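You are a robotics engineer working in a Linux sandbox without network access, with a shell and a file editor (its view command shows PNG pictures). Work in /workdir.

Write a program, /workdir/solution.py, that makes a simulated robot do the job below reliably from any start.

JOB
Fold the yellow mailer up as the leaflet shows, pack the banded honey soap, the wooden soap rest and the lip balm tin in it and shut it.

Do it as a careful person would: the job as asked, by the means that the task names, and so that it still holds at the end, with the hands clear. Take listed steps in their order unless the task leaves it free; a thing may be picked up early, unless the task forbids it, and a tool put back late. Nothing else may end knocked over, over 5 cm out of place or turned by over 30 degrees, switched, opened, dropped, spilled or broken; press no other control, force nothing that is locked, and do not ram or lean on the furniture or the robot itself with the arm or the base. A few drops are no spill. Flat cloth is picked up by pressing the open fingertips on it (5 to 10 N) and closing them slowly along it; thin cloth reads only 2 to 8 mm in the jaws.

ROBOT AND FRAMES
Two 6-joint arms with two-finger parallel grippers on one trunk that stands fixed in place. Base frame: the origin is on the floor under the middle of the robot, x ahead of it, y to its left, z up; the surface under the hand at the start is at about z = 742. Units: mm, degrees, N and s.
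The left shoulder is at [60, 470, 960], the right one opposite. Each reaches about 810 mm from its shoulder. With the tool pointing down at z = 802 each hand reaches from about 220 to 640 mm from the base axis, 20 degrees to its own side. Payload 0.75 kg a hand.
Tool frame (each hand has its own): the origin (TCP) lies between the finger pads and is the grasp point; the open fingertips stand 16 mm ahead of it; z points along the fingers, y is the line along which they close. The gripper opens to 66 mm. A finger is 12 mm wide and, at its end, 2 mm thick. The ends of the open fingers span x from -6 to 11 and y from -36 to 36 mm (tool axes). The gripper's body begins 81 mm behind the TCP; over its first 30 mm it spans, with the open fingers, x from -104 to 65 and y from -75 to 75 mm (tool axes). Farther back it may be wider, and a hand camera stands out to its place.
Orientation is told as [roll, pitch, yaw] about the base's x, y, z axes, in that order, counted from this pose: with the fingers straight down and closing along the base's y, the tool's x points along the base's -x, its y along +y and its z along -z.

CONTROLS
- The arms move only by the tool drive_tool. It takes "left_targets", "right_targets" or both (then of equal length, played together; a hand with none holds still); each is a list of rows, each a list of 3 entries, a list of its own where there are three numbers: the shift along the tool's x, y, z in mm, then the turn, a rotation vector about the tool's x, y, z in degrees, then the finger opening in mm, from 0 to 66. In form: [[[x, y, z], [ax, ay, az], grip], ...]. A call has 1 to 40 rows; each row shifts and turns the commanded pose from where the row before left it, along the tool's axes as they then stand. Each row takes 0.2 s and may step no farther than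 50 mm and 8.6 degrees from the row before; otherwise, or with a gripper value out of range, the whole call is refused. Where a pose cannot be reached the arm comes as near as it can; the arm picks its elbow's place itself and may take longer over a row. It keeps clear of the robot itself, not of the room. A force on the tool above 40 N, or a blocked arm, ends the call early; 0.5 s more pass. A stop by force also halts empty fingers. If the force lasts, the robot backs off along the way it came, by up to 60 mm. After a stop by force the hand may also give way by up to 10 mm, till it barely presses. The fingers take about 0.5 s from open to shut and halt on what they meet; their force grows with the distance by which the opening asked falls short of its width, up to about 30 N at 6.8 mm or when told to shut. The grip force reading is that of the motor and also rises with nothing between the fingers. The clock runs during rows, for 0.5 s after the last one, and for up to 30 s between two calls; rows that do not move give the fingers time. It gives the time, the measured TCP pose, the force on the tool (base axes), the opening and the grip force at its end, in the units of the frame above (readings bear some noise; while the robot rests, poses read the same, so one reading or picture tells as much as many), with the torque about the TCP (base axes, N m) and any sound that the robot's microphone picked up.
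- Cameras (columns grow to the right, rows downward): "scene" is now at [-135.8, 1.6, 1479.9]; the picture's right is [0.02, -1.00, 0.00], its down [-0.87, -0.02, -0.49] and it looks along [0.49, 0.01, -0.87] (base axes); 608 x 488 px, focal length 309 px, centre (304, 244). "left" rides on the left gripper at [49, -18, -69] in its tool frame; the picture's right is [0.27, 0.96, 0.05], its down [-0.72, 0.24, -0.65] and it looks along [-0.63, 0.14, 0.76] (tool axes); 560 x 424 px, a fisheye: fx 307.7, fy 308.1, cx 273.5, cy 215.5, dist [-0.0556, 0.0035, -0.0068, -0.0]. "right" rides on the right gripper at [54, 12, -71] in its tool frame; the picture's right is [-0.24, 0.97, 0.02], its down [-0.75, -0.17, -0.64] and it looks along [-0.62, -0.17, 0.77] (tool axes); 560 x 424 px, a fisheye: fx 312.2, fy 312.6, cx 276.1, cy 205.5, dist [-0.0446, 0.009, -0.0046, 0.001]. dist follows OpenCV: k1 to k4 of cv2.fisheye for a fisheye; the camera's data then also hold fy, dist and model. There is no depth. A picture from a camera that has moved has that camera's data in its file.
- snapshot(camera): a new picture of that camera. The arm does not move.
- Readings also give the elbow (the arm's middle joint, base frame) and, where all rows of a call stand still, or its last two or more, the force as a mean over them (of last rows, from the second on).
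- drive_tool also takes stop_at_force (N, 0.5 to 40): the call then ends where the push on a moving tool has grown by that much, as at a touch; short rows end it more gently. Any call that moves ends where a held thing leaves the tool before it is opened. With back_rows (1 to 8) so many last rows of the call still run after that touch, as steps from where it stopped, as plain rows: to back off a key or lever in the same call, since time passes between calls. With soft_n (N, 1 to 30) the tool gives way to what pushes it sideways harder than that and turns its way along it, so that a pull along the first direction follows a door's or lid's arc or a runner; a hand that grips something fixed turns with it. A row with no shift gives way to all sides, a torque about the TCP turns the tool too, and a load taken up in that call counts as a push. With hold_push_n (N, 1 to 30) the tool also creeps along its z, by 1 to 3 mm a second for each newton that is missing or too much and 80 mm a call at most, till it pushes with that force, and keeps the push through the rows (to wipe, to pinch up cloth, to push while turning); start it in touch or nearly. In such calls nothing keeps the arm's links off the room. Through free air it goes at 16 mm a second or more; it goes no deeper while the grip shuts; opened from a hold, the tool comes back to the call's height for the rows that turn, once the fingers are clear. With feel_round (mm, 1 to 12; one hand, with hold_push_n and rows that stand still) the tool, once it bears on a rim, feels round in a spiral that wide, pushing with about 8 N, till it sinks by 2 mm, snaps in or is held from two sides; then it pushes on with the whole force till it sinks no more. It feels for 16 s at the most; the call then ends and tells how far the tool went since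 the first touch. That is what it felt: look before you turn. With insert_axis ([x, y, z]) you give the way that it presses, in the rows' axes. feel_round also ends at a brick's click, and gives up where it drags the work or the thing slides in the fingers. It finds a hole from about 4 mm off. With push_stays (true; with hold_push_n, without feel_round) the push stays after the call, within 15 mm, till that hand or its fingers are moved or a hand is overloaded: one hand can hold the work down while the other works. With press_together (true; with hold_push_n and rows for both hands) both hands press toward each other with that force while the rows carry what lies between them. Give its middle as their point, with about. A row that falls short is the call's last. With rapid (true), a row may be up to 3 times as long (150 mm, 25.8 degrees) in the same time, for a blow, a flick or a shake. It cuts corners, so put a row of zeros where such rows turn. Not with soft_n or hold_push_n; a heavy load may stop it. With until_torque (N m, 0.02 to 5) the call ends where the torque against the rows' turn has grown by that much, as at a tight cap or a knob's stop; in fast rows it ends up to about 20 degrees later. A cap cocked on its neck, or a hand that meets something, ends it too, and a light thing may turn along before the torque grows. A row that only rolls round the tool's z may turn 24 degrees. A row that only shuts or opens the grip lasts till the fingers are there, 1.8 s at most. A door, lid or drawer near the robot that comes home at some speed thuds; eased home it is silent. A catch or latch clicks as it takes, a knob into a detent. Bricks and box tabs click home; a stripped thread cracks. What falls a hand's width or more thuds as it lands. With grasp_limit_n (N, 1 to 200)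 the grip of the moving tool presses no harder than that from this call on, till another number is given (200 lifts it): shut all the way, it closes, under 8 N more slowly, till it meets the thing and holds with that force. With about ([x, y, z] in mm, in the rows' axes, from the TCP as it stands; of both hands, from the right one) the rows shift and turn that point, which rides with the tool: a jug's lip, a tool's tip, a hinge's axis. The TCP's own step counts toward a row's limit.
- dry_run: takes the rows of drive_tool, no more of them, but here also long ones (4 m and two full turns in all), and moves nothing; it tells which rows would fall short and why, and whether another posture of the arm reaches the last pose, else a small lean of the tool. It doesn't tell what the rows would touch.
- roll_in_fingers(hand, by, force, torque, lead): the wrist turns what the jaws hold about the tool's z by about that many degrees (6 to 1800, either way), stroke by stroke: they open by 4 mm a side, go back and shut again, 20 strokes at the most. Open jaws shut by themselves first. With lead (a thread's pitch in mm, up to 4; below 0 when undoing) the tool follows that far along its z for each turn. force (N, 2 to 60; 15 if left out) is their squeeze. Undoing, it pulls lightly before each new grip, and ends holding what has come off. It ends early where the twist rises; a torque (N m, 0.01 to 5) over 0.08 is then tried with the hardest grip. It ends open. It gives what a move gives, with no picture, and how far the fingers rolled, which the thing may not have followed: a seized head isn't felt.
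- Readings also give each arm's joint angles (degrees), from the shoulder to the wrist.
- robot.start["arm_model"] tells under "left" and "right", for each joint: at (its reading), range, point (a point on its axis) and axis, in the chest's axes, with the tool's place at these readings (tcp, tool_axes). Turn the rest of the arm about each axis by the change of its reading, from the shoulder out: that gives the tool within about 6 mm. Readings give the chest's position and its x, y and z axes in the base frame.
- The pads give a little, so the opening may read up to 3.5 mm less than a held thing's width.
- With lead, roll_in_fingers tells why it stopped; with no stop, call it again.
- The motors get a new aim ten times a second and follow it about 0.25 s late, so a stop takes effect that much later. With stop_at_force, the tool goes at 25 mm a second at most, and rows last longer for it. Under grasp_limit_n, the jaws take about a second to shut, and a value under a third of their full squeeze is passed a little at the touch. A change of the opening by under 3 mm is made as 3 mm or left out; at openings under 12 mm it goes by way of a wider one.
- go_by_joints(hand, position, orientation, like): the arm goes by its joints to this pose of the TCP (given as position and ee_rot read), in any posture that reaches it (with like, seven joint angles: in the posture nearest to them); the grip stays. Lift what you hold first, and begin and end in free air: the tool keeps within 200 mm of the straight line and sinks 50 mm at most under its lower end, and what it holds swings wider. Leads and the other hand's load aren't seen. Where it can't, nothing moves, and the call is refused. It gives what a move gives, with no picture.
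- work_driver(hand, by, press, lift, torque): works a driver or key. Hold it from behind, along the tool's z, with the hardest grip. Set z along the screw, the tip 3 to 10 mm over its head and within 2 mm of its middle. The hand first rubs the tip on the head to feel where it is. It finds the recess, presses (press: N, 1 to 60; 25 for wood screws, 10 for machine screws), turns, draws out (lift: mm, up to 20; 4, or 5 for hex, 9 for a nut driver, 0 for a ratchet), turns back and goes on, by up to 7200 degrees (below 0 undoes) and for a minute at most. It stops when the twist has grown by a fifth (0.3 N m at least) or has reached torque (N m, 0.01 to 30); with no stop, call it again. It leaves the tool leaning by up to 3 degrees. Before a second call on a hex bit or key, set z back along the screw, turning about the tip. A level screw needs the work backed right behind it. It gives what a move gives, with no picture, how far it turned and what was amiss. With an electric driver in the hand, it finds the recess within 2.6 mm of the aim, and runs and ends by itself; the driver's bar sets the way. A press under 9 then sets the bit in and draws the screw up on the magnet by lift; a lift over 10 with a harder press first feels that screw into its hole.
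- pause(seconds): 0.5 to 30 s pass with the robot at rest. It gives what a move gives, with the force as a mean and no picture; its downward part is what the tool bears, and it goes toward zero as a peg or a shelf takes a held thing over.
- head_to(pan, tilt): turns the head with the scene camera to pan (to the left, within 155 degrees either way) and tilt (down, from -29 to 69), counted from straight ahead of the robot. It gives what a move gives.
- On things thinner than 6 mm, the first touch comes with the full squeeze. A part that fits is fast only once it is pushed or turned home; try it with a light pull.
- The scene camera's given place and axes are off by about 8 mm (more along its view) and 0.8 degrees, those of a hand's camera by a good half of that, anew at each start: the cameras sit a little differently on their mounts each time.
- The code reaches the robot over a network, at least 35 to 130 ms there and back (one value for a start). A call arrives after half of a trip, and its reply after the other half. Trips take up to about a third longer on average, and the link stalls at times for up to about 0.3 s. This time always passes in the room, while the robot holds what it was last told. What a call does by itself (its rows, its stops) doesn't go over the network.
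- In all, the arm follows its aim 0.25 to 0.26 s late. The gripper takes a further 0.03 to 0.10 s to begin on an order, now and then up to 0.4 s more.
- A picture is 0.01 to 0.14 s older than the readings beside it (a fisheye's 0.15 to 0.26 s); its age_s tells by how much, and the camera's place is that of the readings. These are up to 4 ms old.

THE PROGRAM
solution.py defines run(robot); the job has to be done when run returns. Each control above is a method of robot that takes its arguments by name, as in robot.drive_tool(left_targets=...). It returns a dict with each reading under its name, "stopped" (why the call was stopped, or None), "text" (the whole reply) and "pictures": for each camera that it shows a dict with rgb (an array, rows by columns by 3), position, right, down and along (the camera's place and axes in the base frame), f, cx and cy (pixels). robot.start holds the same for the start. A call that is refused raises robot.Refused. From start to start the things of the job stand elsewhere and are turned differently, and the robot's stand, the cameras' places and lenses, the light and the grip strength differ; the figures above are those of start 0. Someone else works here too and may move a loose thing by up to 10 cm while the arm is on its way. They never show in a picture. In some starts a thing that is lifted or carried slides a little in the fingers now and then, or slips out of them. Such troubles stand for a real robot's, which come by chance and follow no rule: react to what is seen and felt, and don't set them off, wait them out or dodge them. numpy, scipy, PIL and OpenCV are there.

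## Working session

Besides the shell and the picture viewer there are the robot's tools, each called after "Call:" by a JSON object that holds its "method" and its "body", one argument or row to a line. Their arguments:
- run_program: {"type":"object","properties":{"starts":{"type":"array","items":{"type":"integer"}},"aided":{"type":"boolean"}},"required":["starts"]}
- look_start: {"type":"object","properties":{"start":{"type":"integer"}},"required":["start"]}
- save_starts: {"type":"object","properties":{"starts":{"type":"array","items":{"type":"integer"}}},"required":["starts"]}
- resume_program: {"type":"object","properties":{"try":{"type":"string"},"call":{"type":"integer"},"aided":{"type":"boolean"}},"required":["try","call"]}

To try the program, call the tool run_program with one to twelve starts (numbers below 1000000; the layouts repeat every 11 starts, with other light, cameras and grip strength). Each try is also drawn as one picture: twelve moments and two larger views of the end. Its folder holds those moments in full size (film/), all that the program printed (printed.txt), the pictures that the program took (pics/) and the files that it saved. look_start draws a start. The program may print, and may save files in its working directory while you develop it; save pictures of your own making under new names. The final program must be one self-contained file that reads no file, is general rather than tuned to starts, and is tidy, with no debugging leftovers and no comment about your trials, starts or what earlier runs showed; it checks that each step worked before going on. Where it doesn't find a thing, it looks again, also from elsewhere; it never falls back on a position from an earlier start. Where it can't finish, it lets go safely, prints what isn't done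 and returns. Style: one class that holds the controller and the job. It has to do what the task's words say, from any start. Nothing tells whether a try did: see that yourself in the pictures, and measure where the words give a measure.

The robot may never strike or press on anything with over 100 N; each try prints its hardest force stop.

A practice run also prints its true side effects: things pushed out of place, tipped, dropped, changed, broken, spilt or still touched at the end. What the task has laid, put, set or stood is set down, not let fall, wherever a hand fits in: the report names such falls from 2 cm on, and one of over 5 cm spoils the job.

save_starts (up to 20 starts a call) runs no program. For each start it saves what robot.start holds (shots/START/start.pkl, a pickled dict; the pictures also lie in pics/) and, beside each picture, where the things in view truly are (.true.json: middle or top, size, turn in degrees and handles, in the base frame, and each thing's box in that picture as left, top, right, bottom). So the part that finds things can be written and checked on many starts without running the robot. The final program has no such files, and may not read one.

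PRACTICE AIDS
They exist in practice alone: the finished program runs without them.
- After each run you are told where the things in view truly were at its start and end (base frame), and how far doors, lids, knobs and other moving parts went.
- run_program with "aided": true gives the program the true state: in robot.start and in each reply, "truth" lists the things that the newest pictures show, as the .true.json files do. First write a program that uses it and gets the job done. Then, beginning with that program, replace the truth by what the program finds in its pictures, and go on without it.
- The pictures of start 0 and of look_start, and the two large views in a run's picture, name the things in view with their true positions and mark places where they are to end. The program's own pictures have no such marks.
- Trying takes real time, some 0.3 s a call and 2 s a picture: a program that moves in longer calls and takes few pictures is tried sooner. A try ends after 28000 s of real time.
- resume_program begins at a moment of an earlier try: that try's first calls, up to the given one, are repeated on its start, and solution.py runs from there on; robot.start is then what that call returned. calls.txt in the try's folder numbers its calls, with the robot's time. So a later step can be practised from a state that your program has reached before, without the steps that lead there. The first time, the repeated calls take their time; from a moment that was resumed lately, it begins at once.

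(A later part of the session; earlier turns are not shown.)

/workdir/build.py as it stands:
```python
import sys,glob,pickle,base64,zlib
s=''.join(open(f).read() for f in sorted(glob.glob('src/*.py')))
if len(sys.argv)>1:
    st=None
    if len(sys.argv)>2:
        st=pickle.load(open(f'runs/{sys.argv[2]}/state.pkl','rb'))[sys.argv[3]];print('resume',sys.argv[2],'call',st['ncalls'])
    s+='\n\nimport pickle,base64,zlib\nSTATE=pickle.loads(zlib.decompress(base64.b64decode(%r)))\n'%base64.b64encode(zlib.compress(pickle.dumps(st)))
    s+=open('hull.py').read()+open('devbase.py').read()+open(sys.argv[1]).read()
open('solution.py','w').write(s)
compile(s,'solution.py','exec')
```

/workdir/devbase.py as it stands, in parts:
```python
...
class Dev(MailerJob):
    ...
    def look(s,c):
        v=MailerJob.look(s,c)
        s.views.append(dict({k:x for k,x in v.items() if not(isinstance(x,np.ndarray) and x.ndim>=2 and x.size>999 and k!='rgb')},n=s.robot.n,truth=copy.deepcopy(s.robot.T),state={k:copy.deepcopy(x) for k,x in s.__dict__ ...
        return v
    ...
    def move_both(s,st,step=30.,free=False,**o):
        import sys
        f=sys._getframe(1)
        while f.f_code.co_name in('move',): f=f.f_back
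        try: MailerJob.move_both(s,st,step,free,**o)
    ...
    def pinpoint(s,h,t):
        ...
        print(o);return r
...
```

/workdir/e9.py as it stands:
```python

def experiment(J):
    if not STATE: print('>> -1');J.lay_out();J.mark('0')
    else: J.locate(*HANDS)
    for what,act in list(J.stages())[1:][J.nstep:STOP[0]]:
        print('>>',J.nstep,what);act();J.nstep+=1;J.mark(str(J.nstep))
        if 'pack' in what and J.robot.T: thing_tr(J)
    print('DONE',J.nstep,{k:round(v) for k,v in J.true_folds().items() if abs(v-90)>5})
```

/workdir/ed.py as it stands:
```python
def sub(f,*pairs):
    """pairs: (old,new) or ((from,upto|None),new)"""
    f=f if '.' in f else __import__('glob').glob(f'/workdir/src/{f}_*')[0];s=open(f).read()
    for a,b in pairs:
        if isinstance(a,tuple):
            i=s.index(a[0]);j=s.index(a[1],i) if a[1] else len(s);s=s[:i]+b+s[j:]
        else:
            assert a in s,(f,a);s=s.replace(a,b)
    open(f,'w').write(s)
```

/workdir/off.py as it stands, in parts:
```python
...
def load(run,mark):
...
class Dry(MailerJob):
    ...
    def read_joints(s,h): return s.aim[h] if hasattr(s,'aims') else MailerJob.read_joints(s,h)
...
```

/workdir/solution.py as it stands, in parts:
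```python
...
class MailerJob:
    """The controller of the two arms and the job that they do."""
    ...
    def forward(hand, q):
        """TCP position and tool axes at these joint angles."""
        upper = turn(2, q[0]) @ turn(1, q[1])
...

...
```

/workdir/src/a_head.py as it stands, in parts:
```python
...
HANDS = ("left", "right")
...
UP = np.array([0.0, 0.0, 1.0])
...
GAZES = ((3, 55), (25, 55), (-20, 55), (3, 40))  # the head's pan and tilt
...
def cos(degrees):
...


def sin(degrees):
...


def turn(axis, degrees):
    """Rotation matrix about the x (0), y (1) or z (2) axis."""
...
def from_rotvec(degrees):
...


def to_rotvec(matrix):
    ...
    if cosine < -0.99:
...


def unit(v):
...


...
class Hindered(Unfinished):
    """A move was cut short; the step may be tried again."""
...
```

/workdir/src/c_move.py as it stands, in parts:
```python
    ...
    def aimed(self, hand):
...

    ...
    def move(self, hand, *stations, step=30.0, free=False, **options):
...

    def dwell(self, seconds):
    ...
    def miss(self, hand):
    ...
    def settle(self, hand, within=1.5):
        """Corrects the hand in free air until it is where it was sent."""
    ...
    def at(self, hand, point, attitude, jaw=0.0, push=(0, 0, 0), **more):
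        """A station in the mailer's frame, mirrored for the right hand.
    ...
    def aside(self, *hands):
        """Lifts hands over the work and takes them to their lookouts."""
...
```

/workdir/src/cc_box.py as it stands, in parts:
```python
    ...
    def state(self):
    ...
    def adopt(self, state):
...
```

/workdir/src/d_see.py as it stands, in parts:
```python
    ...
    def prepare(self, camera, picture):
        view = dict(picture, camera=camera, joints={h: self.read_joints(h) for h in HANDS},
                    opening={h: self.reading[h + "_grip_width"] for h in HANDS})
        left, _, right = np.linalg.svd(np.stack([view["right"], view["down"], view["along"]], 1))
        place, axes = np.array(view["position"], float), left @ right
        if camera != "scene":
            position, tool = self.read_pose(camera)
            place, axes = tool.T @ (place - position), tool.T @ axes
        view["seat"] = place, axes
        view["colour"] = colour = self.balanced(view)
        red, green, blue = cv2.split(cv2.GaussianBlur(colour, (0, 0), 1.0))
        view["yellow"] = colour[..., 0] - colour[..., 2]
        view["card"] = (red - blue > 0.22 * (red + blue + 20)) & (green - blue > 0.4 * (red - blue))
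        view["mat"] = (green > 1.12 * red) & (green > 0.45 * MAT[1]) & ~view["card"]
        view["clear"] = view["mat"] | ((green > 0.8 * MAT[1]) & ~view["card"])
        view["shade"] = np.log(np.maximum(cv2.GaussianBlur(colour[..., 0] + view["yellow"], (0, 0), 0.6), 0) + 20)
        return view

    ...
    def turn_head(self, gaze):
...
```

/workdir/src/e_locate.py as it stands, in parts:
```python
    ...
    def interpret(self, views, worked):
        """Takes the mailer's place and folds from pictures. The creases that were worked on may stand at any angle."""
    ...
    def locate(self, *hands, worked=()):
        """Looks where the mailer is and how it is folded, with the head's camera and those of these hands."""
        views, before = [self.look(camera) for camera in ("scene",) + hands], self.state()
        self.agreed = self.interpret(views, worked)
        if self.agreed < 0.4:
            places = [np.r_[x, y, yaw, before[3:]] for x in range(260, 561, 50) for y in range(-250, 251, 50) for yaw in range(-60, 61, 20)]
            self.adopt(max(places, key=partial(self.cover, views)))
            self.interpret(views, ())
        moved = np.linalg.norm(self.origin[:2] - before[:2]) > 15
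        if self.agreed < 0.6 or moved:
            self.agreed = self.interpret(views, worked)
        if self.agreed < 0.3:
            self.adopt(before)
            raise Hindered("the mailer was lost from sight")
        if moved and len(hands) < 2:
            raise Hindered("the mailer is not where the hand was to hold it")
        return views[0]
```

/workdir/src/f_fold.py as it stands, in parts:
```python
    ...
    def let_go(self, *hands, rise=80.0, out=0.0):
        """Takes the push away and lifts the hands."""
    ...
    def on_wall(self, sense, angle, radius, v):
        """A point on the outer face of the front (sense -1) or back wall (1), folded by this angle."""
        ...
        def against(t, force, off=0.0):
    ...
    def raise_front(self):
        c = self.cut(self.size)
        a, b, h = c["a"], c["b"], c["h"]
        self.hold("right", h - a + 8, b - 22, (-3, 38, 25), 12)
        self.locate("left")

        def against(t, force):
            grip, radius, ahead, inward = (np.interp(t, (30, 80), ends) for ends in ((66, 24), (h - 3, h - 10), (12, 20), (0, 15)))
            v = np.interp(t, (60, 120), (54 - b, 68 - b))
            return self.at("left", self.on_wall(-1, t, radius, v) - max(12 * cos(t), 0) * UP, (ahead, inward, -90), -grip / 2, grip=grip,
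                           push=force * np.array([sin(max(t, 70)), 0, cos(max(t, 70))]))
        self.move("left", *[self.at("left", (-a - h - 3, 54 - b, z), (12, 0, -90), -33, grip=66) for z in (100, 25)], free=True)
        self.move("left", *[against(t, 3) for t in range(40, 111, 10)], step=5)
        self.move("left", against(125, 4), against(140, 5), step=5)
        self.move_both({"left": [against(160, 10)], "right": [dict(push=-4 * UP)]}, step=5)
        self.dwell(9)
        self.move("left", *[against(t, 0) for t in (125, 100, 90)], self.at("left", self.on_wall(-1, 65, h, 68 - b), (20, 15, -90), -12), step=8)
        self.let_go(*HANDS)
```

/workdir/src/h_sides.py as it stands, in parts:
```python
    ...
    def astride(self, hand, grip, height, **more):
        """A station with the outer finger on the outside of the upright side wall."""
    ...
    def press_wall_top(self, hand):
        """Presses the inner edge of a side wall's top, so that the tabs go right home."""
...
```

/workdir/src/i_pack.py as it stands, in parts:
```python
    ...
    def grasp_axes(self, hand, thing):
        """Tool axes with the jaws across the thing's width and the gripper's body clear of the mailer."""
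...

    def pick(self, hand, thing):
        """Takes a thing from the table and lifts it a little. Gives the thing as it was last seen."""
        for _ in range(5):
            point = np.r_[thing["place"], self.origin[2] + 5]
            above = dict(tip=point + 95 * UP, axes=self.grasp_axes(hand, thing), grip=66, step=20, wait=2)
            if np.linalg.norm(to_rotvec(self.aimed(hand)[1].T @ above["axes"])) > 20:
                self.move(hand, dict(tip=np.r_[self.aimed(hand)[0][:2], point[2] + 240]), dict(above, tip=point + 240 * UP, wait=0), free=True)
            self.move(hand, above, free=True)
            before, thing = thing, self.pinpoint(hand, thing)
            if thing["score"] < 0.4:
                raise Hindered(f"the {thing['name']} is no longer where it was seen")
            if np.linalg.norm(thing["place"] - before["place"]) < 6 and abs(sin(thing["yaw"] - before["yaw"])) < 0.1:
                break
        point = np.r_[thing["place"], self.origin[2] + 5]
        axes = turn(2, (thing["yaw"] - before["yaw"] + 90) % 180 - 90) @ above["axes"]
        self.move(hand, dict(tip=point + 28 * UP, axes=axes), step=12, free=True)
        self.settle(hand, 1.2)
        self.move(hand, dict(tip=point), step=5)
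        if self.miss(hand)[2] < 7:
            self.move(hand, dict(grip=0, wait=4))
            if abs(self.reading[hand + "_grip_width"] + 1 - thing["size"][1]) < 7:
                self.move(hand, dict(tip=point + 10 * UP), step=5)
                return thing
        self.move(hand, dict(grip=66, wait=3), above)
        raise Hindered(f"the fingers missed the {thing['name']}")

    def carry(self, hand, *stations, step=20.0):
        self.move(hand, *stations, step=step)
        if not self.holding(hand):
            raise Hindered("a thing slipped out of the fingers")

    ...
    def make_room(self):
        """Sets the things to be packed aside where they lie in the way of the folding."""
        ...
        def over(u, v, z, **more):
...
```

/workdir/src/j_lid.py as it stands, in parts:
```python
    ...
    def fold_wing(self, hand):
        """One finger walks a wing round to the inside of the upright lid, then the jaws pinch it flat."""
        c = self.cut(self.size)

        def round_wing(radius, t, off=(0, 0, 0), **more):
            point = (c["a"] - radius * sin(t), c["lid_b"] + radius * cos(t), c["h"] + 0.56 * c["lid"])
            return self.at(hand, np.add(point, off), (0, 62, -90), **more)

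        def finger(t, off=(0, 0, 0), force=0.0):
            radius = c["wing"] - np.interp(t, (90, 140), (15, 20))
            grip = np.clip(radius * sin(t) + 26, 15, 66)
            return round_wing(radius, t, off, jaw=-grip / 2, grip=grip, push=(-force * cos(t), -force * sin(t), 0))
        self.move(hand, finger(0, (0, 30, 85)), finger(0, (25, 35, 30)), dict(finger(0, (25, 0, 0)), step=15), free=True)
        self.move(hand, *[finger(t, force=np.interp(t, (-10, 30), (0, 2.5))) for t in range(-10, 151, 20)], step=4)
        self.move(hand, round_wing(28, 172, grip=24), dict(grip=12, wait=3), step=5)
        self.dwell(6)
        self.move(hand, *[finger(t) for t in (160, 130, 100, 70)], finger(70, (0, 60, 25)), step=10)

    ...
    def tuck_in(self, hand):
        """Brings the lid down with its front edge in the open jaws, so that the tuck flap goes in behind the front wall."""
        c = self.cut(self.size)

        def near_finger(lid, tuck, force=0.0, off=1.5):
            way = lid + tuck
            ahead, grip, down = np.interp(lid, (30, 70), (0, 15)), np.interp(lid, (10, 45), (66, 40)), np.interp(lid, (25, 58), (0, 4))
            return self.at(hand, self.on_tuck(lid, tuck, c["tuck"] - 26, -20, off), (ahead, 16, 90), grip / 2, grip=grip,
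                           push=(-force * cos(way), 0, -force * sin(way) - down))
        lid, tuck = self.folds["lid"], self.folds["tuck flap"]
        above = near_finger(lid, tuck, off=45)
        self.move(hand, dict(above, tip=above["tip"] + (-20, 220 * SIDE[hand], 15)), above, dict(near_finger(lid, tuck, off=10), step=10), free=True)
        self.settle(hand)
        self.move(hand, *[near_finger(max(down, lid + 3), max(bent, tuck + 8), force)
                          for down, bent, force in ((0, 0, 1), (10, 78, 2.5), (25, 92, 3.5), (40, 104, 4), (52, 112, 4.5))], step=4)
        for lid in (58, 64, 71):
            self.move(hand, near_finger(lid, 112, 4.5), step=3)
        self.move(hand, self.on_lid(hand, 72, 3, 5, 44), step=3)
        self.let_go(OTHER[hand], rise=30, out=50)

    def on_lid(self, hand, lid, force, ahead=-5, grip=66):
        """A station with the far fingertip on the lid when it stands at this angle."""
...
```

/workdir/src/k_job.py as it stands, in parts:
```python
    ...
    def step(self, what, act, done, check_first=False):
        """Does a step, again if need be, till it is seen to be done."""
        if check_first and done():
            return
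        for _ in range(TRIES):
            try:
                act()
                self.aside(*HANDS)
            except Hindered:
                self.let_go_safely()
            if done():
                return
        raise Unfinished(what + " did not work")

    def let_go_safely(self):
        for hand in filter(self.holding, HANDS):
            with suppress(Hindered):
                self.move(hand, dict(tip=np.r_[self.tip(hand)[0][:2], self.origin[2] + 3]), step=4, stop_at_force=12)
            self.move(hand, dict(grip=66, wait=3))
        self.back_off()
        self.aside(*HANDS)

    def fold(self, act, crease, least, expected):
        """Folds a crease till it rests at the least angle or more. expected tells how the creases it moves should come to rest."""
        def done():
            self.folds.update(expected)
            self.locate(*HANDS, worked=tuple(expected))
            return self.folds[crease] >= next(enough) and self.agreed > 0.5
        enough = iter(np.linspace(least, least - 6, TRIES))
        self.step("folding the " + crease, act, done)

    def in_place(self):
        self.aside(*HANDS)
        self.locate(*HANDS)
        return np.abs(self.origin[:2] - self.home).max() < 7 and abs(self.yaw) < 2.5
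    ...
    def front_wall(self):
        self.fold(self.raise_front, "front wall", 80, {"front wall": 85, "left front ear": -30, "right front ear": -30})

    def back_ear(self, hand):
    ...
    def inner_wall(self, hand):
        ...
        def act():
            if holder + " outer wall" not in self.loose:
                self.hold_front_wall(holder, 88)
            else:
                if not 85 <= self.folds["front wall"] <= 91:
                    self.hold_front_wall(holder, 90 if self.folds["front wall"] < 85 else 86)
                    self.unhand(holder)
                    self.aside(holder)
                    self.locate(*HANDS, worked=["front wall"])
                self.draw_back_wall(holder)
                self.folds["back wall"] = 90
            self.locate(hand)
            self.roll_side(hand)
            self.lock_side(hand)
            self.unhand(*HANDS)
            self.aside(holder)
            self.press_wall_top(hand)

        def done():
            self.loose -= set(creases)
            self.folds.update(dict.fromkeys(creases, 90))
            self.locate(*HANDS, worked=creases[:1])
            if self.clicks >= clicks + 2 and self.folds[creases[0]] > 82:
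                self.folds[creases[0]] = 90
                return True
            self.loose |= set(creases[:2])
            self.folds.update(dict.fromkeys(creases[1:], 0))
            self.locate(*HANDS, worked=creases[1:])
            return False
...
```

```bash
cd /workdir && for r in 067_start9 067_start7; do echo $r; ./s $r 16 16 200 | grep 'tuck_in\|press_lid\|loc\|RETRY'; done; ./s 067_start8 8 8 190 | head -24
```

```text
067_start9
444 loc a0.89 374,-8,-1 lid-3
449 tuck_in: L[-5 -17 104] m[13 3 0] F[0 -4 3] g40:3 <fp0/tf 0,fm0/lid -1> box[-1 1 0] y1 bw=91 lid=42 tf=132
450 tuck_in: L[-8 -17 97] m[15 3 3] F[-1 -2 7] g41:3 <fp0/tf 0,fm0/lid -1> box[-1 1 0] y1 lid=48
451 tuck_in: L[-9 -17 92] m[16 2 7] F[-2 0 8] g41:3 <fp0/tf 0,fm0/lid -1> box[-1 1 0] y1 lid=52 tf=134
452 tuck_in: L[-8 -18 81] m[18 2 8] F[-3 4 14] g41:6 <fp36/lid 0,fp36/tf 0,fm0/lid -1> box[-1 1 0] y1 lid=62 tf=141
453 tuck_in: L[-12 -16 88] m[20 4 3] F[5 1 6] g46:9 <fp33/lid 1,fp33/tf 1,fm0/lid -1> box[-4 2 0] y2 lid=56 tf=136
455 press_lid: L[-40 -21 70] m[6 -1 2] F[0 4 21] g66:0 <fm0/lid -1> box[-15 -2 0] y2 fw=91 lid=86 tf=59
462 loc a0.60 360,-13,1 lid54 VERR tf90/66
466 loc a0.76 359,-14,1 lid54 tf62
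RETRY shutting the lid
473 loc a0.79 358,-14,1 lid53
475 tuck_in: L[-43 -15 113] m[-2 5 -15] F[-1 2 2] g40:0 <fm0/lid 1> box[2 0 0] y1 lid=58
479 tuck_in: L[-17 -18 100] m[4 1 2] F[-5 3 2] g41:1 <fp18/lid 3,fp0/tf -1> box[2 0 0] y1 lid=60 tf=116
480 tuck_in: L[-16 -18 97] m[7 2 3] F[-4 0 3] g41:2 <fp18/lid 0,fp9/tf -1> box[2 0 0] y1 lid=62 tf=120
481 tuck_in: L[-18 -18 88] m[7 2 3] F[-4 -1 2] g41:2 <fp18/lid -1,fp3/tf -1> box[2 0 0] y1 lid=67 rlw=96
482 tuck_in: L[-18 -18 80] m[8 1 7] F[-5 2 7] g41:2 <fp18/lid -1,fp15/tf -1> box[2 0 0] y1 lid=74
483 tuck_in: L[-23 -18 88] m[9 3 4] F[0 4 1] g46:4 <fp0/tf 1,fm0/lid -1> box[2 0 0] y1 lid=64 tf=110
485 press_lid: L[-43 -19 65] m[3 1 -3] F[1 0 10] g66:0 <fm0/lid -1> box[-3 -1 0] y0 fw=89 lid=91 rlw=95 tf=88
492 loc a0.78 355,-15,1 lid90
067_start7
419 loc a0.87 372,1,-2 lid-4
424 tuck_in: L[-15 -20 107] m[3 -1 4] F[-4 -3 4] g41:2 <fp0/tf -1> lid=54 tf=114
425 tuck_in: L[-19 -20 97] m[3 -1 3] F[-4 -3 4] g41:3 <fp0/tf -1> lid=61
426 tuck_in: L[-21 -20 88] m[3 0 3] F[-2 -4 3] g41:2 <fp0/tf -1,fm0/lid 2> lid=66
427 tuck_in: L[-22 -20 78] m[4 -1 5] F[-6 2 8] g42:3 <fp0/tf -1,fm0/lid 0> lid=74
428 tuck_in: L[-25 -19 84] m[7 2 2] F[1 3 2] g46:5 <fp0/tf -1,fm0/lid 0> bw=91 lid=67 tf=104
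430 press_lid: L[-41 -17 64] m[6 2 -2] F[1 -2 14] g66:0 <fm0/lid 0> box[-4 0 0] y-2 lid=91 tf=88
437 loc a0.87 368,1,-2 lid88
>> 8 lock the left side
300 ront_wall: R[-55 -54 26] m[4 -7 -5] F[-2 -1 1] g44:0 fw=80 low=46
301 ront_wall: R[-52 -49 31] m[3 -2 -1] F[0 -3 0] g2:33 <fp0/fw 0,fm0/fw -1> box[3 5 5] y1 t3 bw=66 fw=87
302 ront_wall: R[-54 -52 26] m[1 -5 -6] F[-1 -1 5] g2:33 <fp0/fw 0,fm0/fw -1> box[0 2 1] y1 fw=90
307 loc a0.88 387,6,-1 fw81 bw65 low46 lwt2 row43 rwt13
309 back_wall: R[26 -98 28] m[1 -3 -2] F[1 3 2] g2:33 <fp6/rbe -1,fm0/rbe 1> box[0 -4 0] y0 bw=91 fw=80 rbe=90
311 loc a0.71 387,1,-1 fw81 bw90 low44 lwt2 row44 rwt14
313 roll_side: L[-1 108 70] m[5 4 0] F[-3 5 4] g66:0 <fp0/liw 0> box[6 -7 0] y0 lbe=93 liw=11 low=91 lwt=44 rbe=92
314 roll_side: L[1 96 50] m[6 1 3] F[0 2 5] g66:0 <fp0/liw 1> box[6 -7 0] y0 liw=40 lwt=74
315 roll_side: L[-6 80 12] m[0 -1 -1] F[-1 1 1] g37:1 <fp0/liw 1,fm0/low 2> box[4 -3 0] y0 lbe=91 lfe=89 liw=78 low=88
316 lock_side: L[-5 96 12] m[1 2 -2] F[2 -4 -3] g10:1 <fp0/liw 0,fm0/lfe 2,fm0/low 0,fm51/lwt 3> box[3 2 0] y-2 liw=112 low=90 lwt=67 rbe=87
317 lock_side: L[-13 101 12] m[-7 6 -8] F[1 -4 1] g10:1 <fp0/liw 0,fm0/lfe 3,fm0/low 0,fm48/lwt 2> box[-2 6 0] y-2 row=40
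318 lock_side: L[-13 102 11] m[-7 7 -9] F[1 -3 0] g10:1 <fp0/liw 0,fm0/lfe 3,fm0/low 0,fm51/lwt 2> box[-2 7 0] y-2 row=38
319 lock_side: L[-13 101 12] m[-7 7 -8] F[0 -1 2] g10:2 <fp0/liw 0,fm0/low 0,fm51/lwt 3> box[-1 6 0] y-2 
320 lock_side: L[-13 101 11] m[-7 6 -9] F[1 -1 1] g10:1 <fp0/liw 0,fm0/lfe 3,fm0/low 0,fm51/lwt 2> box[0 6 0] y-2 
321 lock_side: L[-13 100 12] m[-7 6 -8] F[0 -1 2] g10:1 <fp0/liw 1,fm0/lfe 2,fm0/low -1,fm48/lwt 1> box[0 6 0] y-3 
322 lock_side: L[-9 100 10] m[-3 5 -6] F[-1 1 1] g10:1 <fp0/liw 0,fm3/lfe 2,fm0/low 0,fm54/lwt 2> box[3 5 1] y-3 
326 _wall_top: L[-16 98 43] m[-4 7 -16] F[1 0 0] g0:25 <rail117/lid -1,rail90/llw -1,d405110/liw 0,fp51/low -1,fp63/lwt -1,fp69/liw -1,fm63/low 2,fm66/lwt 2,fm69/liw 2> box[-2 -73 53] y30 t7
EXC Hindered('the mailer was lost from sight') [('step', 'if done():'), ('done', 'self.locate(*HANDS, worked=creases[:1])'), ('locate', 'r=MailerJob.locate(s,*hands,worked=worked)'), ('locat
. 
```

```bash
cd /workdir
python3 - <<'E'
from ed import sub
sub('f',('''        def against(t, force):
            grip, radius, ahead, inward = (np.interp(t, (30, 80), ends) for ends in ((66, 24), (h - 3, h - 10), (12, 20), (0, 15)))
            v = np.interp(t, (60, 120), (54 - b, 68 - b))
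            return self.at("left", self.on_wall(-1, t, radius, v) - max(12 * cos(t), 0) * UP, (ahead, inward, -90), -grip / 2, grip=grip,
                           push=force * np.array([sin(max(t, 70)), 0, cos(max(t, 70))]))
''','''        def against(t, force):
            grip, radius, ahead, inward = (np.interp(t, (30, 80), ends) for ends in ((66, 24), (h - 3, h - 10), (12, 20), (0, 15)))
            v, way = np.interp(t, (60, 120), (54 - b, 68 - b)), np.interp(t, (70, 125, 138), (70, 125, 172))
            return self.at("left", self.on_wall(-1, t, radius, v) - max(12 * cos(t), 0) * UP, (ahead, inward, -90), -grip / 2, grip=grip,
                           push=force * np.array([sin(way), 0, cos(way)]))
'''),
('''        self.move("left", against(125, 4), against(140, 5), step=5)
        self.move_both({"left": [against(160, 10)], "right": [dict(push=-4 * UP)]}, step=5)
''','''        self.move("left", against(125, 4), against(138, 6), step=5)
        self.let_go("right", rise=60, out=50)
        self.move("left", against(156, 8), step=5)
'''),
('''-12), step=8)
        self.let_go(*HANDS)''','''-12), step=8)
        self.let_go("left")'''))
sub('d',('''        view = dict(picture, camera=camera, joints={h: self.read_joints(h) for h in HANDS},
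                    opening={h: self.reading[h + "_grip_width"] for h in HANDS})''','''        view = dict(picture, camera=camera, joints={h: self.read_joints(h) for h in HANDS})'''))
sub('h',('''        for _ in range(5):
            self.move(hand, self.astride(hand, 10, 20, step=4), dict(grip=6.5, wait=4), dict(push=-15 * UP, wait=5),''','''        for force in (15, 15, 19, 23, 26):
            self.move(hand, self.astride(hand, 10, 14 + 0.4 * force, step=4), dict(grip=6.5, wait=4), dict(push=-force * UP, wait=5),'''))
sub('j',('dict(grip=12, wait=3)','dict(grip=9.5, wait=3)'),
(('''        self.move(hand, *[near_finger(max(down''','''        self.move(hand, self.on_lid(hand, 72'''),'''        self.move(hand, *[near_finger(max(down, lid + 3), max(bent, tuck + 8), force)
                          for down, bent, force in ((0, 0, 1), (10, 78, 2.5), (25, 92, 3.5))], step=4)
        force = 3.5
        for down, bent in ((40, 104), (52, 112), (58, 112), (64, 112), (71, 112)):
            self.move(hand, near_finger(max(down, lid + 3), bent, force), step=3)
            force = np.clip(force + (3 - self.miss(hand)[0]) / 4, 0.5, 5)
'''))
sub('src/e_locate.py',(('''        views, before = [self.look''',None),'''        before = self.state()
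        for gaze in GAZES[1:] + (self.gaze,):
            views = [self.look(camera) for camera in ("scene",) + hands]
            self.agreed = self.interpret(views, worked)
            if self.agreed < 0.4:
                places = [np.r_[x, y, yaw, before[3:]] for x in range(260, 561, 50) for y in range(-250, 251, 50) for yaw in range(-60, 61, 20)]
                self.adopt(max(places, key=partial(self.cover, views)))
                self.interpret(views, ())
            moved = np.linalg.norm(self.origin[:2] - before[:2]) > 15
            if self.agreed < 0.6 or moved:
                self.agreed = self.interpret(views, worked)
            if self.agreed > 0.3:
                if moved and len(hands) < 2:
                    raise Hindered("the mailer is not where the hand was to hold it")
                return views[0]
            self.adopt(before)
            self.turn_head(gaze)
        raise Hindered("the mailer was lost from sight")

'''))
sub('i',(('''    def pick(self, hand, thing):''','''    def carry('''),'''    def lower(self, hand, place, axes, *heights):
        """Brings the lower fingertip to these heights over the table, one after the other. Tells whether the hand met nothing."""
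        for height in heights:
            tip = np.r_[place, self.origin[2] + height + max(33 * abs(axes[2, 1]) - 3, 0)]
            self.move(hand, dict(tip=tip, axes=axes, grip=66), step=np.interp(height, (20, 100), (5, 20)), free=height > 20)
            if self.miss(hand)[2] > 7:
                return False
        return True

    def hover(self, hand, thing, lean):
        """Brings the open jaws just over a thing, the hand leaning this far toward the mailer. Gives the thing as last seen, if they got there."""
        for _ in range(5):
            away = unit(np.r_[thing["place"] - self.home, 0])
            axes = from_rotvec(lean * np.cross(away, UP)) @ self.grasp_axes(hand, thing)
            if np.linalg.norm(to_rotvec(self.aimed(hand)[1].T @ axes)) > 20:
                high = [np.r_[place, self.origin[2] + 245] for place in (self.aimed(hand)[0][:2], thing["place"])]
                self.move(hand, dict(tip=high[0]), dict(tip=high[1], axes=axes, grip=66), free=True)
            if not self.lower(hand, thing["place"], axes, *(125, 100)[self.aimed(hand)[0][2] < self.origin[2] + 150:]):
                return None
            self.dwell(0.5)
            before, thing = thing, self.pinpoint(hand, thing)
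            if thing["score"] < 0.4:
                raise Hindered(f"the {thing['name']} is no longer where it was seen")
            if np.linalg.norm(thing["place"] - before["place"]) < 6 and abs(sin(thing["yaw"] - before["yaw"])) < 0.1:
                break
        axes = turn(2, (thing["yaw"] - before["yaw"] + 90) % 180 - 90) @ axes
        return thing if self.lower(hand, thing["place"], axes, 33) else None

    def pick(self, hand, thing):
        """Takes a thing from the table and lifts it a little, leaning away from what stands beside it. Gives the thing as last seen."""
        for lean in (0, 12):
            seen = self.hover(hand, thing, lean)
            if seen:
                thing = seen
                self.settle(hand, 1.2)
                if self.lower(hand, thing["place"], self.aimed(hand)[1], 14, 5):
                    self.move(hand, dict(grip=0, wait=4))
                    break
            self.move(hand, dict(tip=self.tip(hand)[0] + 30 * UP), step=10)
        if self.grip[hand] or abs(self.reading[hand + "_grip_width"] + 1 - thing["size"][1]) > 7:
            self.move(hand, dict(grip=66, wait=3), dict(tip=self.aimed(hand)[0] + 60 * UP), step=15)
            raise Hindered(f"the fingers missed the {thing['name']}")
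        self.move(hand, dict(tip=self.aimed(hand)[0] + 10 * UP), step=5)
        return thing

'''))
sub('k',('''        self.fold(self.raise_front, "front wall", 80, {"front wall": 85, "left front ear": -30, "right front ear": -30})
''','''        ears = [hand + " front ear" for hand in HANDS]
        self.fold(self.raise_front, "front wall", 82, {"front wall": 85, **dict.fromkeys(ears, -30)})
        self.folds.update(dict.fromkeys(ears, min(self.folds[ear] for ear in ears)))
'''),
(('''            self.aside(holder)
            self.press_wall_top(hand)''','''            self.loose |= set(creases[:2])'''),'''            self.aside(*HANDS)
            if stands():
                self.press_wall_top(hand)

        def stands():
            self.loose -= set(creases)
            self.folds.update(dict.fromkeys(creases, 90))
            self.locate(*HANDS, worked=creases[:1])
            return self.folds[creases[0]] > 82

        def done():
            if stands() and self.clicks >= clicks + 2:
                self.folds[creases[0]] = 90
                return True
'''),
('''        def done():
            self.folds.update(expected)
            self.locate(*HANDS, worked=tuple(expected))
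            return self.folds[crease] >= next(enough) and self.agreed > 0.5
''','''        def done():
            self.folds.update(expected)
            self.locate(*HANDS, worked=tuple(expected))
            if self.folds[crease] >= next(enough) and self.agreed > 0.5:
                return True
            if not self.packed:
                self.make_room()
                self.aside(*HANDS)
            return False
'''))
E
sed -i 's/\*(125, 100)\[self.aimed(hand)\[0\]\[2\] < self.origin\[2\] + 150:\]/*((125, 100) if self.aimed(hand)[0][2] > self.origin[2] + 150 else (100,))/' src/i_pack.py; grep -n "125, 100" src/i_pack.py; python3 build.py e9.py 067_start10 10; sed -n 370,385p runs/067_start10/calls.txt | cut -c1-100
```

```text
38:            if not self.lower(hand, thing["place"], axes, *((125, 100) if self.aimed(hand)[0][2] > self.origin[2] + 150 else (100,))):
resume 067_start10 call 342
370 892.5 s snapshot
371 892.5 s snapshot
372 895.8 s drive_tool
373 895.8 s snapshot
374 904.6 s drive_tool
375 907.9 s drive_tool
376 910.5 s drive_tool
377 910.6 s snapshot
378 912.6 s drive_tool
379 912.8 s snapshot
380 915.1 s drive_tool
381 915.9 s drive_tool
382 916.6 s drive_tool
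383 917.4 s drive_tool
384 919.2 s drive_tool
385 922.0 s drive_tool
```

```bash
cd /workdir && cat > e11.py <<'E'
E
cat e9.py > e11.py; echo 'STOP[0]=11' >> e11.py; python3 build.py e11.py 067_start10 10
```

```text
resume 067_start10 call 342
```

Call:
{"method": "resume_program", "body": {
  "try": "067_start10",
  "call": 342,
  "aided": true
}}

```text
start 10: the program ran to its end; ended at 984 s after 76 calls; force stops 0; side effects: none; picture: runs/068_start10/film.png
truly, at the start (base frame, mm): yellow mailer middle [368.0, 118.0, 733.0], turned -85.0 degrees; banded honey soap middle [434.0, 523.0, 742.0], turned 175.0 degrees; yellow mailer inside top [373.0, 118.0, 734.0], turned -85.0 degrees; wooden soap rest middle [546.0, -174.0, 740.0], turned -18.0 degrees; lip balm tin middle [383.0, -188.0, 741.0], turned -109.0 degrees; yellow mailer right inner wall middle [384.0, -73.0, 733.0], turned to 0.0 degrees (shut 90.0, open 0.0); yellow mailer right wall top middle [382.0, -43.0, 733.0], turned to 0.0 degrees (shut 90.0, open 0.0); yellow mailer right outer wall middle [379.0, -12.0, 733.0], turned to -0.0 degrees (shut 90.0, open 0.0); yellow mailer right front ear middle [297.0, -12.0, 733.0], turned to -0.0 degrees (shut 90.0, open 0.0); yellow mailer left back ear middle [440.0, 248.0, 733.0], turned to 0.0 degrees (shut 90.0, open 0.0); yellow mailer left lid wing middle [524.0, 243.0, 733.0], turned to 0.0 degrees (shut 90.0, open 0.0); yellow mailer right back ear middle [460.0, 2.0, 733.0], turned to 0.0 degrees (shut 90.0, open 0.0); yellow mailer left wall top middle [355.0, 279.0, 733.0], turned to 0.0 degrees (shut 90.0, open 0.0); yellow mailer left inner wall middle [353.0, 310.0, 733.0], turned to 0.0 degrees (shut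 90.0, open 0.0); yellow mailer left outer wall middle [358.0, 248.0, 733.0], turned to -0.0 degrees (shut 90.0, open 0.0); yellow mailer front wall middle [286.0, 111.0, 733.0], turned to 0.0 degrees (shut 90.0, open 0.0)
truly, at the end (base frame, mm): yellow mailer middle [375.0, 3.0, 733.0], turned -89.0 degrees; banded honey soap middle [381.0, 46.0, 745.0], turned -179.0 degrees; yellow mailer inside top [379.0, 3.0, 734.0], turned -89.0 degrees; wooden soap rest middle [543.0, -213.0, 740.0], turned 0.0 degrees; lip balm tin middle [445.0, -263.0, 741.0], turned -110.0 degrees; yellow mailer right lid wing middle [433.0, -107.0, 842.0], turned to 0.1 degrees (shut 90.0, open 0.0); yellow mailer left lid wing middle [428.0, 116.0, 842.0], turned to 0.1 degrees (shut 90.0, open 0.0); yellow mailer right wall top middle [377.0, -96.0, 788.0], turned to 92.7 degrees (shut 90.0, open 0.0); yellow mailer left wall top middle [373.0, 103.0, 788.0], turned to 92.6 degrees (shut 90.0, open 0.0); yellow mailer right outer wall middle [377.0, -100.0, 761.0], turned to 89.5 degrees (shut 90.0, open 0.0); yellow mailer right inner wall middle [377.0, -92.0, 761.0], turned to 86.5 degrees (shut 90.0, open 0.0); yellow mailer left outer wall middle [372.0, 106.0, 761.0], turned to 89.5 degrees (shut 90.0, open 0.0); yellow mailer left inner wall middle [373.0, 99.0, 761.0], turned to 86.7 degrees (shut 90.0, open 0.0); yellow mailer tuck flap middle [431.0, 4.0, 920.0], turned to -0.0 degrees (shut 90.0, open 0.0); yellow mailer lid middle [430.0, 4.0, 842.0], turned to -0.8 degrees (shut 90.0, open 0.0); yellow mailer front wall middle [319.0, 2.0, 760.0], turned to 89.4 degrees (shut 90.0, open 0.0)
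truly, parts that move: yellow mailer right inner wall turns from 90 (shut) to 0 (open) degrees: 0 at the start, 0 to 103.3 on the way, 86.5 at the end; yellow mailer right wall top turns from 90 (shut) to 0 (open) degrees: 0 at the start, 0 to 98.9 on the way, 92.7 at the end; yellow mailer right outer wall turns from 90 (shut) to 0 (open) degrees: -0 at the start, -0.6 to 90.5 on the way, 89.5 at the end; yellow mailer right front ear turns from 90 (shut) to 0 (open) degrees: -0 at the start, -55.5 to 172 on the way, 89.5 at the end; yellow mailer left back ear turns from 90 (shut) to 0 (open) degrees: 0 at the start, 0 to 172 on the way, 89.5 at the end; yellow mailer left lid wing turns from 90 (shut) to 0 (open) degrees: 0 at the start, 0 to 0.1 on the way, 0.1 at the end; yellow mailer right back ear turns from 90 (shut) to 0 (open) degrees: 0 at the start, 0 to 172 on the way, 89.5 at the end; yellow mailer left wall top turns from 90 (shut) to 0 (open) degrees: 0 at the start, 0 to 98.3 on the way, 92.6 at the end
```

```bash
cd /workdir && ./s $(ls runs | tail -1) 10 10 150 | grep -v back_off
```

```text
>> 10 pack the banded honey soap
349 hover: L[73 514 238] m[0 -2 -7] F[-2 0 -1] g66:0 fw=89 lbe=90 lfe=90 liw=87 low=90 lwt=93 rbe=90 rfe=90 riw=86 row=90 rwt=93
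353 pin soap 0.73>0.84 [445. 518.] y-5 w53 err[3.8 0.7] y0 w51.0
356 pin soap 0.84>0.84 [445. 518.] y-5 w53 err[3.8 0.7] y0 w51.0
359 lower: L[73 516 12] m[-3 -2 -2] F[-1 0 1] g66:0 
360 lower: L[73 517 3] m[-3 -1 -2] F[-2 0 2] g66:0 
361 pick: L[76 517 4] m[0 -1 -1] F[0 0 2] g0:23 
362 pick: L[78 520 67] m[1 2 2] F[0 -1 -2] g66:0 
362 HINDERED: the fingers missed the banded honey soap
376 loc a0.92 380,-2,1 lid0
RETRY packing the banded honey soap
380 hover: L[152 540 238] m[-2 1 -7] F[-2 1 0] g66:0 
384 pin soap 0.67>0.85 [525. 547.] y-5 w53 err[3.8 -1.7] y-1 w51.0
387 pin soap 0.85>0.83 [525. 547.] y-5 w53 err[3.8 -1.7] y-1 w51.0
392 lower: L[162 545 24] m[5 0 10] F[-8 -2 16] g66:0 
393 pick: L[161 546 52] m[-1 0 -1] F[0 0 -2] g66:0 
396 pin soap 0.83>0.85 [525. 547.] y-5 w53 err[3.8 -1.7] y-1 w51.0
403 lower: L[159 545 19] m[2 0 2] F[0 0 1] g66:0 
404 lower: L[157 546 10] m[0 1 1] F[-4 -1 5] g66:0 
405 pick: L[158 546 10] m[1 1 2] F[-3 0 4] g53:30 
406 pick: L[158 546 19] m[1 1 0] F[2 0 -4] g52:26 
407 carry: L[-24 176 47] m[6 -2 7] F[-1 2 0] g52:26 bw=90
408 carry: L[13 42 54] m[10 2 6] F[0 0 0] g52:26 
409 carry: L[18 40 54] m[9 0 6] F[0 0 2] g51:29 <cam90/lid 2> box[2 0 2] y-1 t3 
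410 carry: L[6 40 53] m[9 0 5] F[0 0 0] g51:29 box[2 0 0] y-1 
411 carry: L[6 40 29] m[9 0 6] F[0 -1 0] g51:29 box[2 0 0] y-1 
412 set_down: L[9 42 13] m[12 2 5] F[0 1 4] g50:28 box[2 0 0] y-1 
413 set_down: L[7 40 12] m[10 0 4] F[1 -1 0] g57:0 box[2 0 0] y-1 
414 put_in: L[-43 128 108] m[7 -2 7] F[2 -3 -2] g57:0 box[2 0 0] y-1 
418 loc a0.94 381,-1,1 lid0
 soap [7. 43. 12.] -180.0 0 rest [165. -218. 7.] -1.0 0 tin [67. -267. 8.] -111.0 0
DONE 11 {'left lid wing': 0, 'right lid wing': 0, 'tuck flap': 0, 'lid': -1}
. 
```

```bash
cd /workdir; ./s 067_start7 10 10 110 | grep carry; ./s 067_start6 10 10 110 | grep carry; python3 - <<'E'
import pickle,numpy as np
np.set_printoptions(precision=2,suppress=True,linewidth=200)
L=pickle.load(open('runs/068_start10/log.pkl','rb'))
SL=np.array([0.08, 0.78, 0.42, 0.3, 0.3, 0.25])
L=[l for l in L if l[0]=='left']
for h,c,a,q,F,M,d,p in L[-34:-4]: print('sag',(c-a-SL*d)[1:5],'err',(a-q)[1:5],'drag',d[1:5],a[1:3])
E
```

```text
311 carry: L[-28 183 41] m[2 2 1] F[-1 2 0] g51:33 
312 carry: L[7 44 52] m[4 4 0] F[1 0 0] g51:33 
313 carry: L[6 44 23] m[3 4 0] F[1 0 0] g51:32 
353 carry: L[-31 179 42] m[-1 3 2] F[-2 2 -2] g52:33 
354 carry: L[4 42 51] m[1 2 0] F[0 0 0] g52:33 
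355 carry: L[4 42 24] m[1 2 1] F[-1 0 0] g52:33 
sag [-0.56 -0.47  1.91  0.48] err [ 0.12  0.27  0.15 -0.23] drag [-1. -1.  1.  1.] [ 17.32 120.37]
sag [-0.56 -0.47  1.91  0.48] err [ 0.17  0.34 -0.42 -0.46] drag [-1.   -1.    0.62  1.  ] [ 17.26 119.95]
sag [-0.56 -0.47  1.91  0.48] err [ 0.22 -0.02 -0.58 -0.08] drag [-1. -1.  1.  1.] [  6.76 111.13]
sag [-0.56 -0.47  1.91  0.48] err [ 0.26  0.37 -1.9  -0.56] drag [ 1. -1.  1.  1.] [ -5.48 116.53]
sag [-0.56 -0.47  1.91  0.48] err [ 0.53  0.33 -1.57 -0.56] drag [ 1.  1. -1. -1.] [ -4.22 129.43]
sag [-0.24 -0.28  1.43  0.14] err [ 1.16  0.02 -1.16 -0.25] drag [-1.  1.  1.  1.] [-19.82 113.4 ]
sag [ 0.24 -0.27  0.95 -0.01] err [-0.77 -0.16  0.26 -0.26] drag [ 1. -1. -1.  1.] [15.01 84.23]
sag [-0.22 -0.36  1.11 -0.17] err [-0.12 -0.21  0.52  0.35] drag [ 1.  1. -1. -1.] [22.46 97.12]
sag [-0.29 -0.49  1.42  0.04] err [-0.25  0.04  0.23  0.18] drag [ 1.  1. -1. -1.] [24.89 98.63]
sag [-0.44 -0.47  1.56  0.15] err [-0.07 -0.15 -0.4   0.2 ] drag [ 1. -1.  1. -1.] [25.17 98.14]
sag [-0.48 -0.56  1.32  0.27] err [ 0.24 -0.28  0.37 -0.01] drag [ 1.  1. -1. -1.] [ 32.88 100.24]
sag [-0.34 -0.72  1.54  0.27] err [-0.11  0.25 -0.09 -0.1 ] drag [ 1.  -1.   1.  -0.5] [ 32.88 100.24]
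sag [-0.4  -0.57  1.49  0.21] err [ 0.11 -0.08  0.02 -0.01] drag [-1.  1. -1. -1.] [ 32.88 100.24]
sag [-0.34 -0.62  1.5   0.2 ] err [ 0.1  -0.14  0.31  0.21] drag [ 1.  -1.  -0.5 -0.5] [ 32.88 100.24]
sag [-0.28 -0.7   1.68  0.32] err [ 1.14 -0.01 -0.03  0.22] drag [ 1.   -0.29 -1.   -1.  ] [ 35.35 100.33]
sag [-0.28 -0.7   1.68  0.32] err [-0.15  0.01 -0.24 -0.17] drag [-1. -1.  1.  1.] [31.05 98.55]
sag [-0.28 -0.7   1.68  0.32] err [-0.02  0.29 -0.35 -0.33] drag [-1.  1.  1.  1.] [ 22.76 102.78]
sag [-0.29 -0.53  1.47  0.12] err [ 0.   -0.32 -0.11  0.31] drag [ 1.  1.  1. -1.] [ 30.88 104.79]
sag [-0.28 -0.72  1.41  0.31] err [-0.02 -0.05 -0.03 -0.28] drag [ 0.5 -1.  -1.   1. ] [ 30.88 104.79]
sag [-0.3  -0.75  1.39  0.14] err [-0.   -0.02 -0.08  0.03] drag [ 0.25 -0.5  -0.5  -1.  ] [ 30.88 104.79]
sag [-0.3  -0.76  1.34  0.16] err [-0.03  0.06 -0.09  0.17] drag [ 0.12 -0.25 -1.   -0.5 ] [ 30.88 104.79]
sag [-0.32 -0.72  1.29  0.26] err [0.14 0.13 0.35 0.15] drag [ 1.    0.23  1.   -1.  ] [ 33.47 104.84]
sag [-0.32 -0.72  1.29  0.26] err [ 0.19  0.03  0.46 -0.15] drag [ 1.  -0.2  1.  -1. ] [ 34.73 104.79]
sag [-0.32 -0.72  1.29  0.26] err [ 0.18  0.09  0.44 -0.13] drag [ 1.  -0.2  1.  -1. ] [ 34.73 104.79]
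sag [-0.32 -0.72  1.29  0.26] err [-0.09  0.14  0.22  0.24] drag [-1.    0.25 -1.    1.  ] [ 33.33 104.85]
sag [-0.32 -0.72  1.29  0.26] err [ 0.45  0.87 -0.58 -0.83] drag [ 1. -1. -1.  1.] [ 24.89 114.74]
sag [-0.32 -0.72  1.29  0.26] err [ 0.09  0.83 -1.6  -0.59] drag [ 1.  1.  1. -1.] [43.41 76.92]
sag [-0.32 -0.72  1.29  0.26] err [ 0.14  0.78 -1.64 -0.27] drag [ 1.  1.  1. -1.] [43.96 75.84]
sag [-0.32 -0.72  1.29  0.26] err [-0.12  1.07 -1.45 -0.7 ] drag [ 1.  1.  1. -1.] [42.87 77.96]
sag [-0.32 -0.72  1.29  0.26] err [-0.02  1.05 -1.56 -0.65] drag [ 1.  1.  1. -1.] [45.53 78.23]
```

```bash
cd /workdir && python3 build.py >/dev/null; cat > sagfit.py <<'E'
import pickle,numpy as np,glob
import solution as S
np.set_printoptions(precision=2,suppress=True,linewidth=200)
SL=S.JOINT_SLACK
def feats(q):
    up=S.turn(2,q[0])@S.turn(1,q[1]);fo=up@S.turn(1,q[2]);a4=fo@S.turn(2,q[3]);a5=a4@S.turn(1,q[4]);ax=a5@S.turn(2,q[5])
    return np.array([(up@S.UPPER_ARM)[2]/300,fo[2,2],ax[2,2],ax[2,0]])
def G(q): return np.degrees(np.array([(feats(q+d)-feats(q))/.01 for d in .01*np.eye(6)]))
for r in ['064_start1','064_start3','067_start6','067_start7','067_start10']:
  for hand in S.HANDS:
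    L=[l for l in pickle.load(open(f'runs/{r}/log.pkl','rb')) if l[0]==hand and not l[7].any() and np.linalg.norm(l[4])<6 and S.MailerJob.forward(hand,l[3])[0][2]>770]
    Y=np.array([c-q-SL*d for h,c,a,q,F,M,d,p in L]);Q=np.array([l[3] for l in L]);D=np.array([l[6] for l in L]);GG=np.array([G(q) for q in Q])
    o=f'{r[4:]} {hand[0]} n{len(L)}'
    for j in (1,2,3,4):
        X=np.c_[np.ones(len(L)),D[:,j],Q[:,j]/100,GG[:,j,:] [:,[0,1,2] if j==1 else [1,2] if j==2 else [2,3]]]
        w=np.ones(len(L))
        for _ in range(10):
            b=np.linalg.lstsq(X*w[:,None],Y[:,j]*w,rcond=None)[0];e=Y[:,j]-X@b;w=1/np.sqrt(1+(e/.2)**2)
        o+=f' |{np.median(np.abs(Y[:,j]-np.median(Y[:,j]))):.2f}>{np.median(np.abs(e)):.2f} '+' '.join(f'{x:.1f}' for x in b)
    print(o)
E
OMP_NUM_THREADS=1 python3 sagfit.py
```

```text
start1 l n128 |0.41>0.34 2.2 -0.1 8.0 5.8 1.1 0.7 |0.20>0.16 1.5 -0.0 -0.6 1.1 -0.1 |0.42>0.24 -0.1 -0.1 -0.4 -0.9 0.3 |0.19>0.16 -0.1 -0.0 0.0 0.0 0.1
start1 r n134 |0.29>0.15 1.5 -0.0 1.8 2.3 0.8 0.3 |0.22>0.20 1.5 0.1 -0.9 0.7 -0.1 |0.31>0.20 -0.2 -0.2 1.5 -2.4 0.4 |0.21>0.17 -0.1 -0.0 -0.2 -0.3 0.2
start3 l n117 |0.28>0.19 1.8 -0.0 1.8 2.3 1.1 0.8 |0.23>0.16 0.9 0.0 -1.2 -0.1 -0.8 |0.49>0.29 0.2 -0.2 -0.0 -1.0 0.4 |0.25>0.22 0.3 -0.1 -0.5 -0.1 0.1
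start3 r n137 |0.31>0.16 1.8 0.0 2.0 2.5 1.4 0.4 |0.33>0.27 1.9 -0.2 -0.8 1.2 -0.3 |0.29>0.20 -0.1 -0.1 0.9 -1.9 0.5 |0.25>0.21 -0.3 -0.1 0.2 -0.4 0.2
start6 l n132 |0.28>0.20 1.4 -0.1 7.2 5.6 0.2 -0.4 |0.22>0.17 1.1 -0.0 -0.3 1.2 0.3 |0.47>0.39 -0.4 -0.1 0.1 -1.0 0.4 |0.21>0.20 -0.1 -0.1 0.2 -0.2 0.1
start6 r n153 |0.26>0.15 0.7 0.1 0.7 1.5 0.3 -0.2 |0.21>0.15 0.9 0.0 -0.6 0.3 0.7 |0.32>0.24 -0.3 -0.1 1.0 -1.9 0.3 |0.20>0.20 -0.2 -0.1 0.1 -0.7 0.0
start7 l n126 |0.24>0.13 1.4 -0.1 7.6 5.7 0.3 0.5 |0.31>0.26 2.3 -0.2 -0.5 2.0 0.0 |0.38>0.20 0.1 -0.2 1.9 -2.7 0.4 |0.21>0.19 -0.4 -0.0 0.5 -0.4 0.0
start7 r n134 |0.25>0.17 1.2 -0.1 1.4 1.8 1.1 0.5 |0.25>0.17 2.4 -0.1 -1.2 1.3 -0.1 |0.40>0.24 0.0 -0.1 1.1 -1.9 0.5 |0.23>0.20 -0.1 -0.1 0.0 -0.4 0.2
start10 l n121 |0.28>0.22 -0.4 -0.1 -2.3 -0.9 -0.1 0.4 |0.27>0.25 0.7 0.0 -0.3 0.6 -0.7 |0.44>0.31 -0.1 -0.1 2.8 -3.5 0.3 |0.18>0.17 -0.3 -0.1 0.7 -0.5 -0.0
start10 r n106 |0.30>0.19 -0.3 0.1 -1.5 0.1 -0.6 0.7 |0.30>0.17 3.0 0.1 -1.1 2.7 -0.1 |0.35>0.23 -0.3 -0.1 -4.5 2.7 0.3 |0.28>0.22 0.1 -0.1 0.1 -1.6 0.3
```

```bash
cd /workdir && python3 - <<'E'
from ed import sub
sub('i',('''    def carry(self, hand, *stations, step=20.0):
        self.move(hand, *stations, step=step)''','''    def carry(self, hand, *stations, step=20.0, free=False):
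        self.move(hand, *stations, step=step, free=free)'''),
(('''        self.carry(hand, *path, over(-55''','''        self.carry(hand, over(u + shift, v, level + 20)'''),'''        self.carry(hand, *path, over(-55, 270, 40), over(-30, c["b"] + 75, 40), free=True)
        self.carry(hand, over(-25, c["b"] + 50, c["h"] + 30), over(u - 14, v, c["h"] + 30), free=True)
        for shift in (0, 6, -6, 12):
            self.carry(hand, over(u + shift, v, c["h"] + 22), over(u + shift, v, c["h"] - 8), step=8)
            if self.miss(hand)[2] < 6:
                break
'''))
E
python3 build.py e9.py
```

```text
(no output)
```

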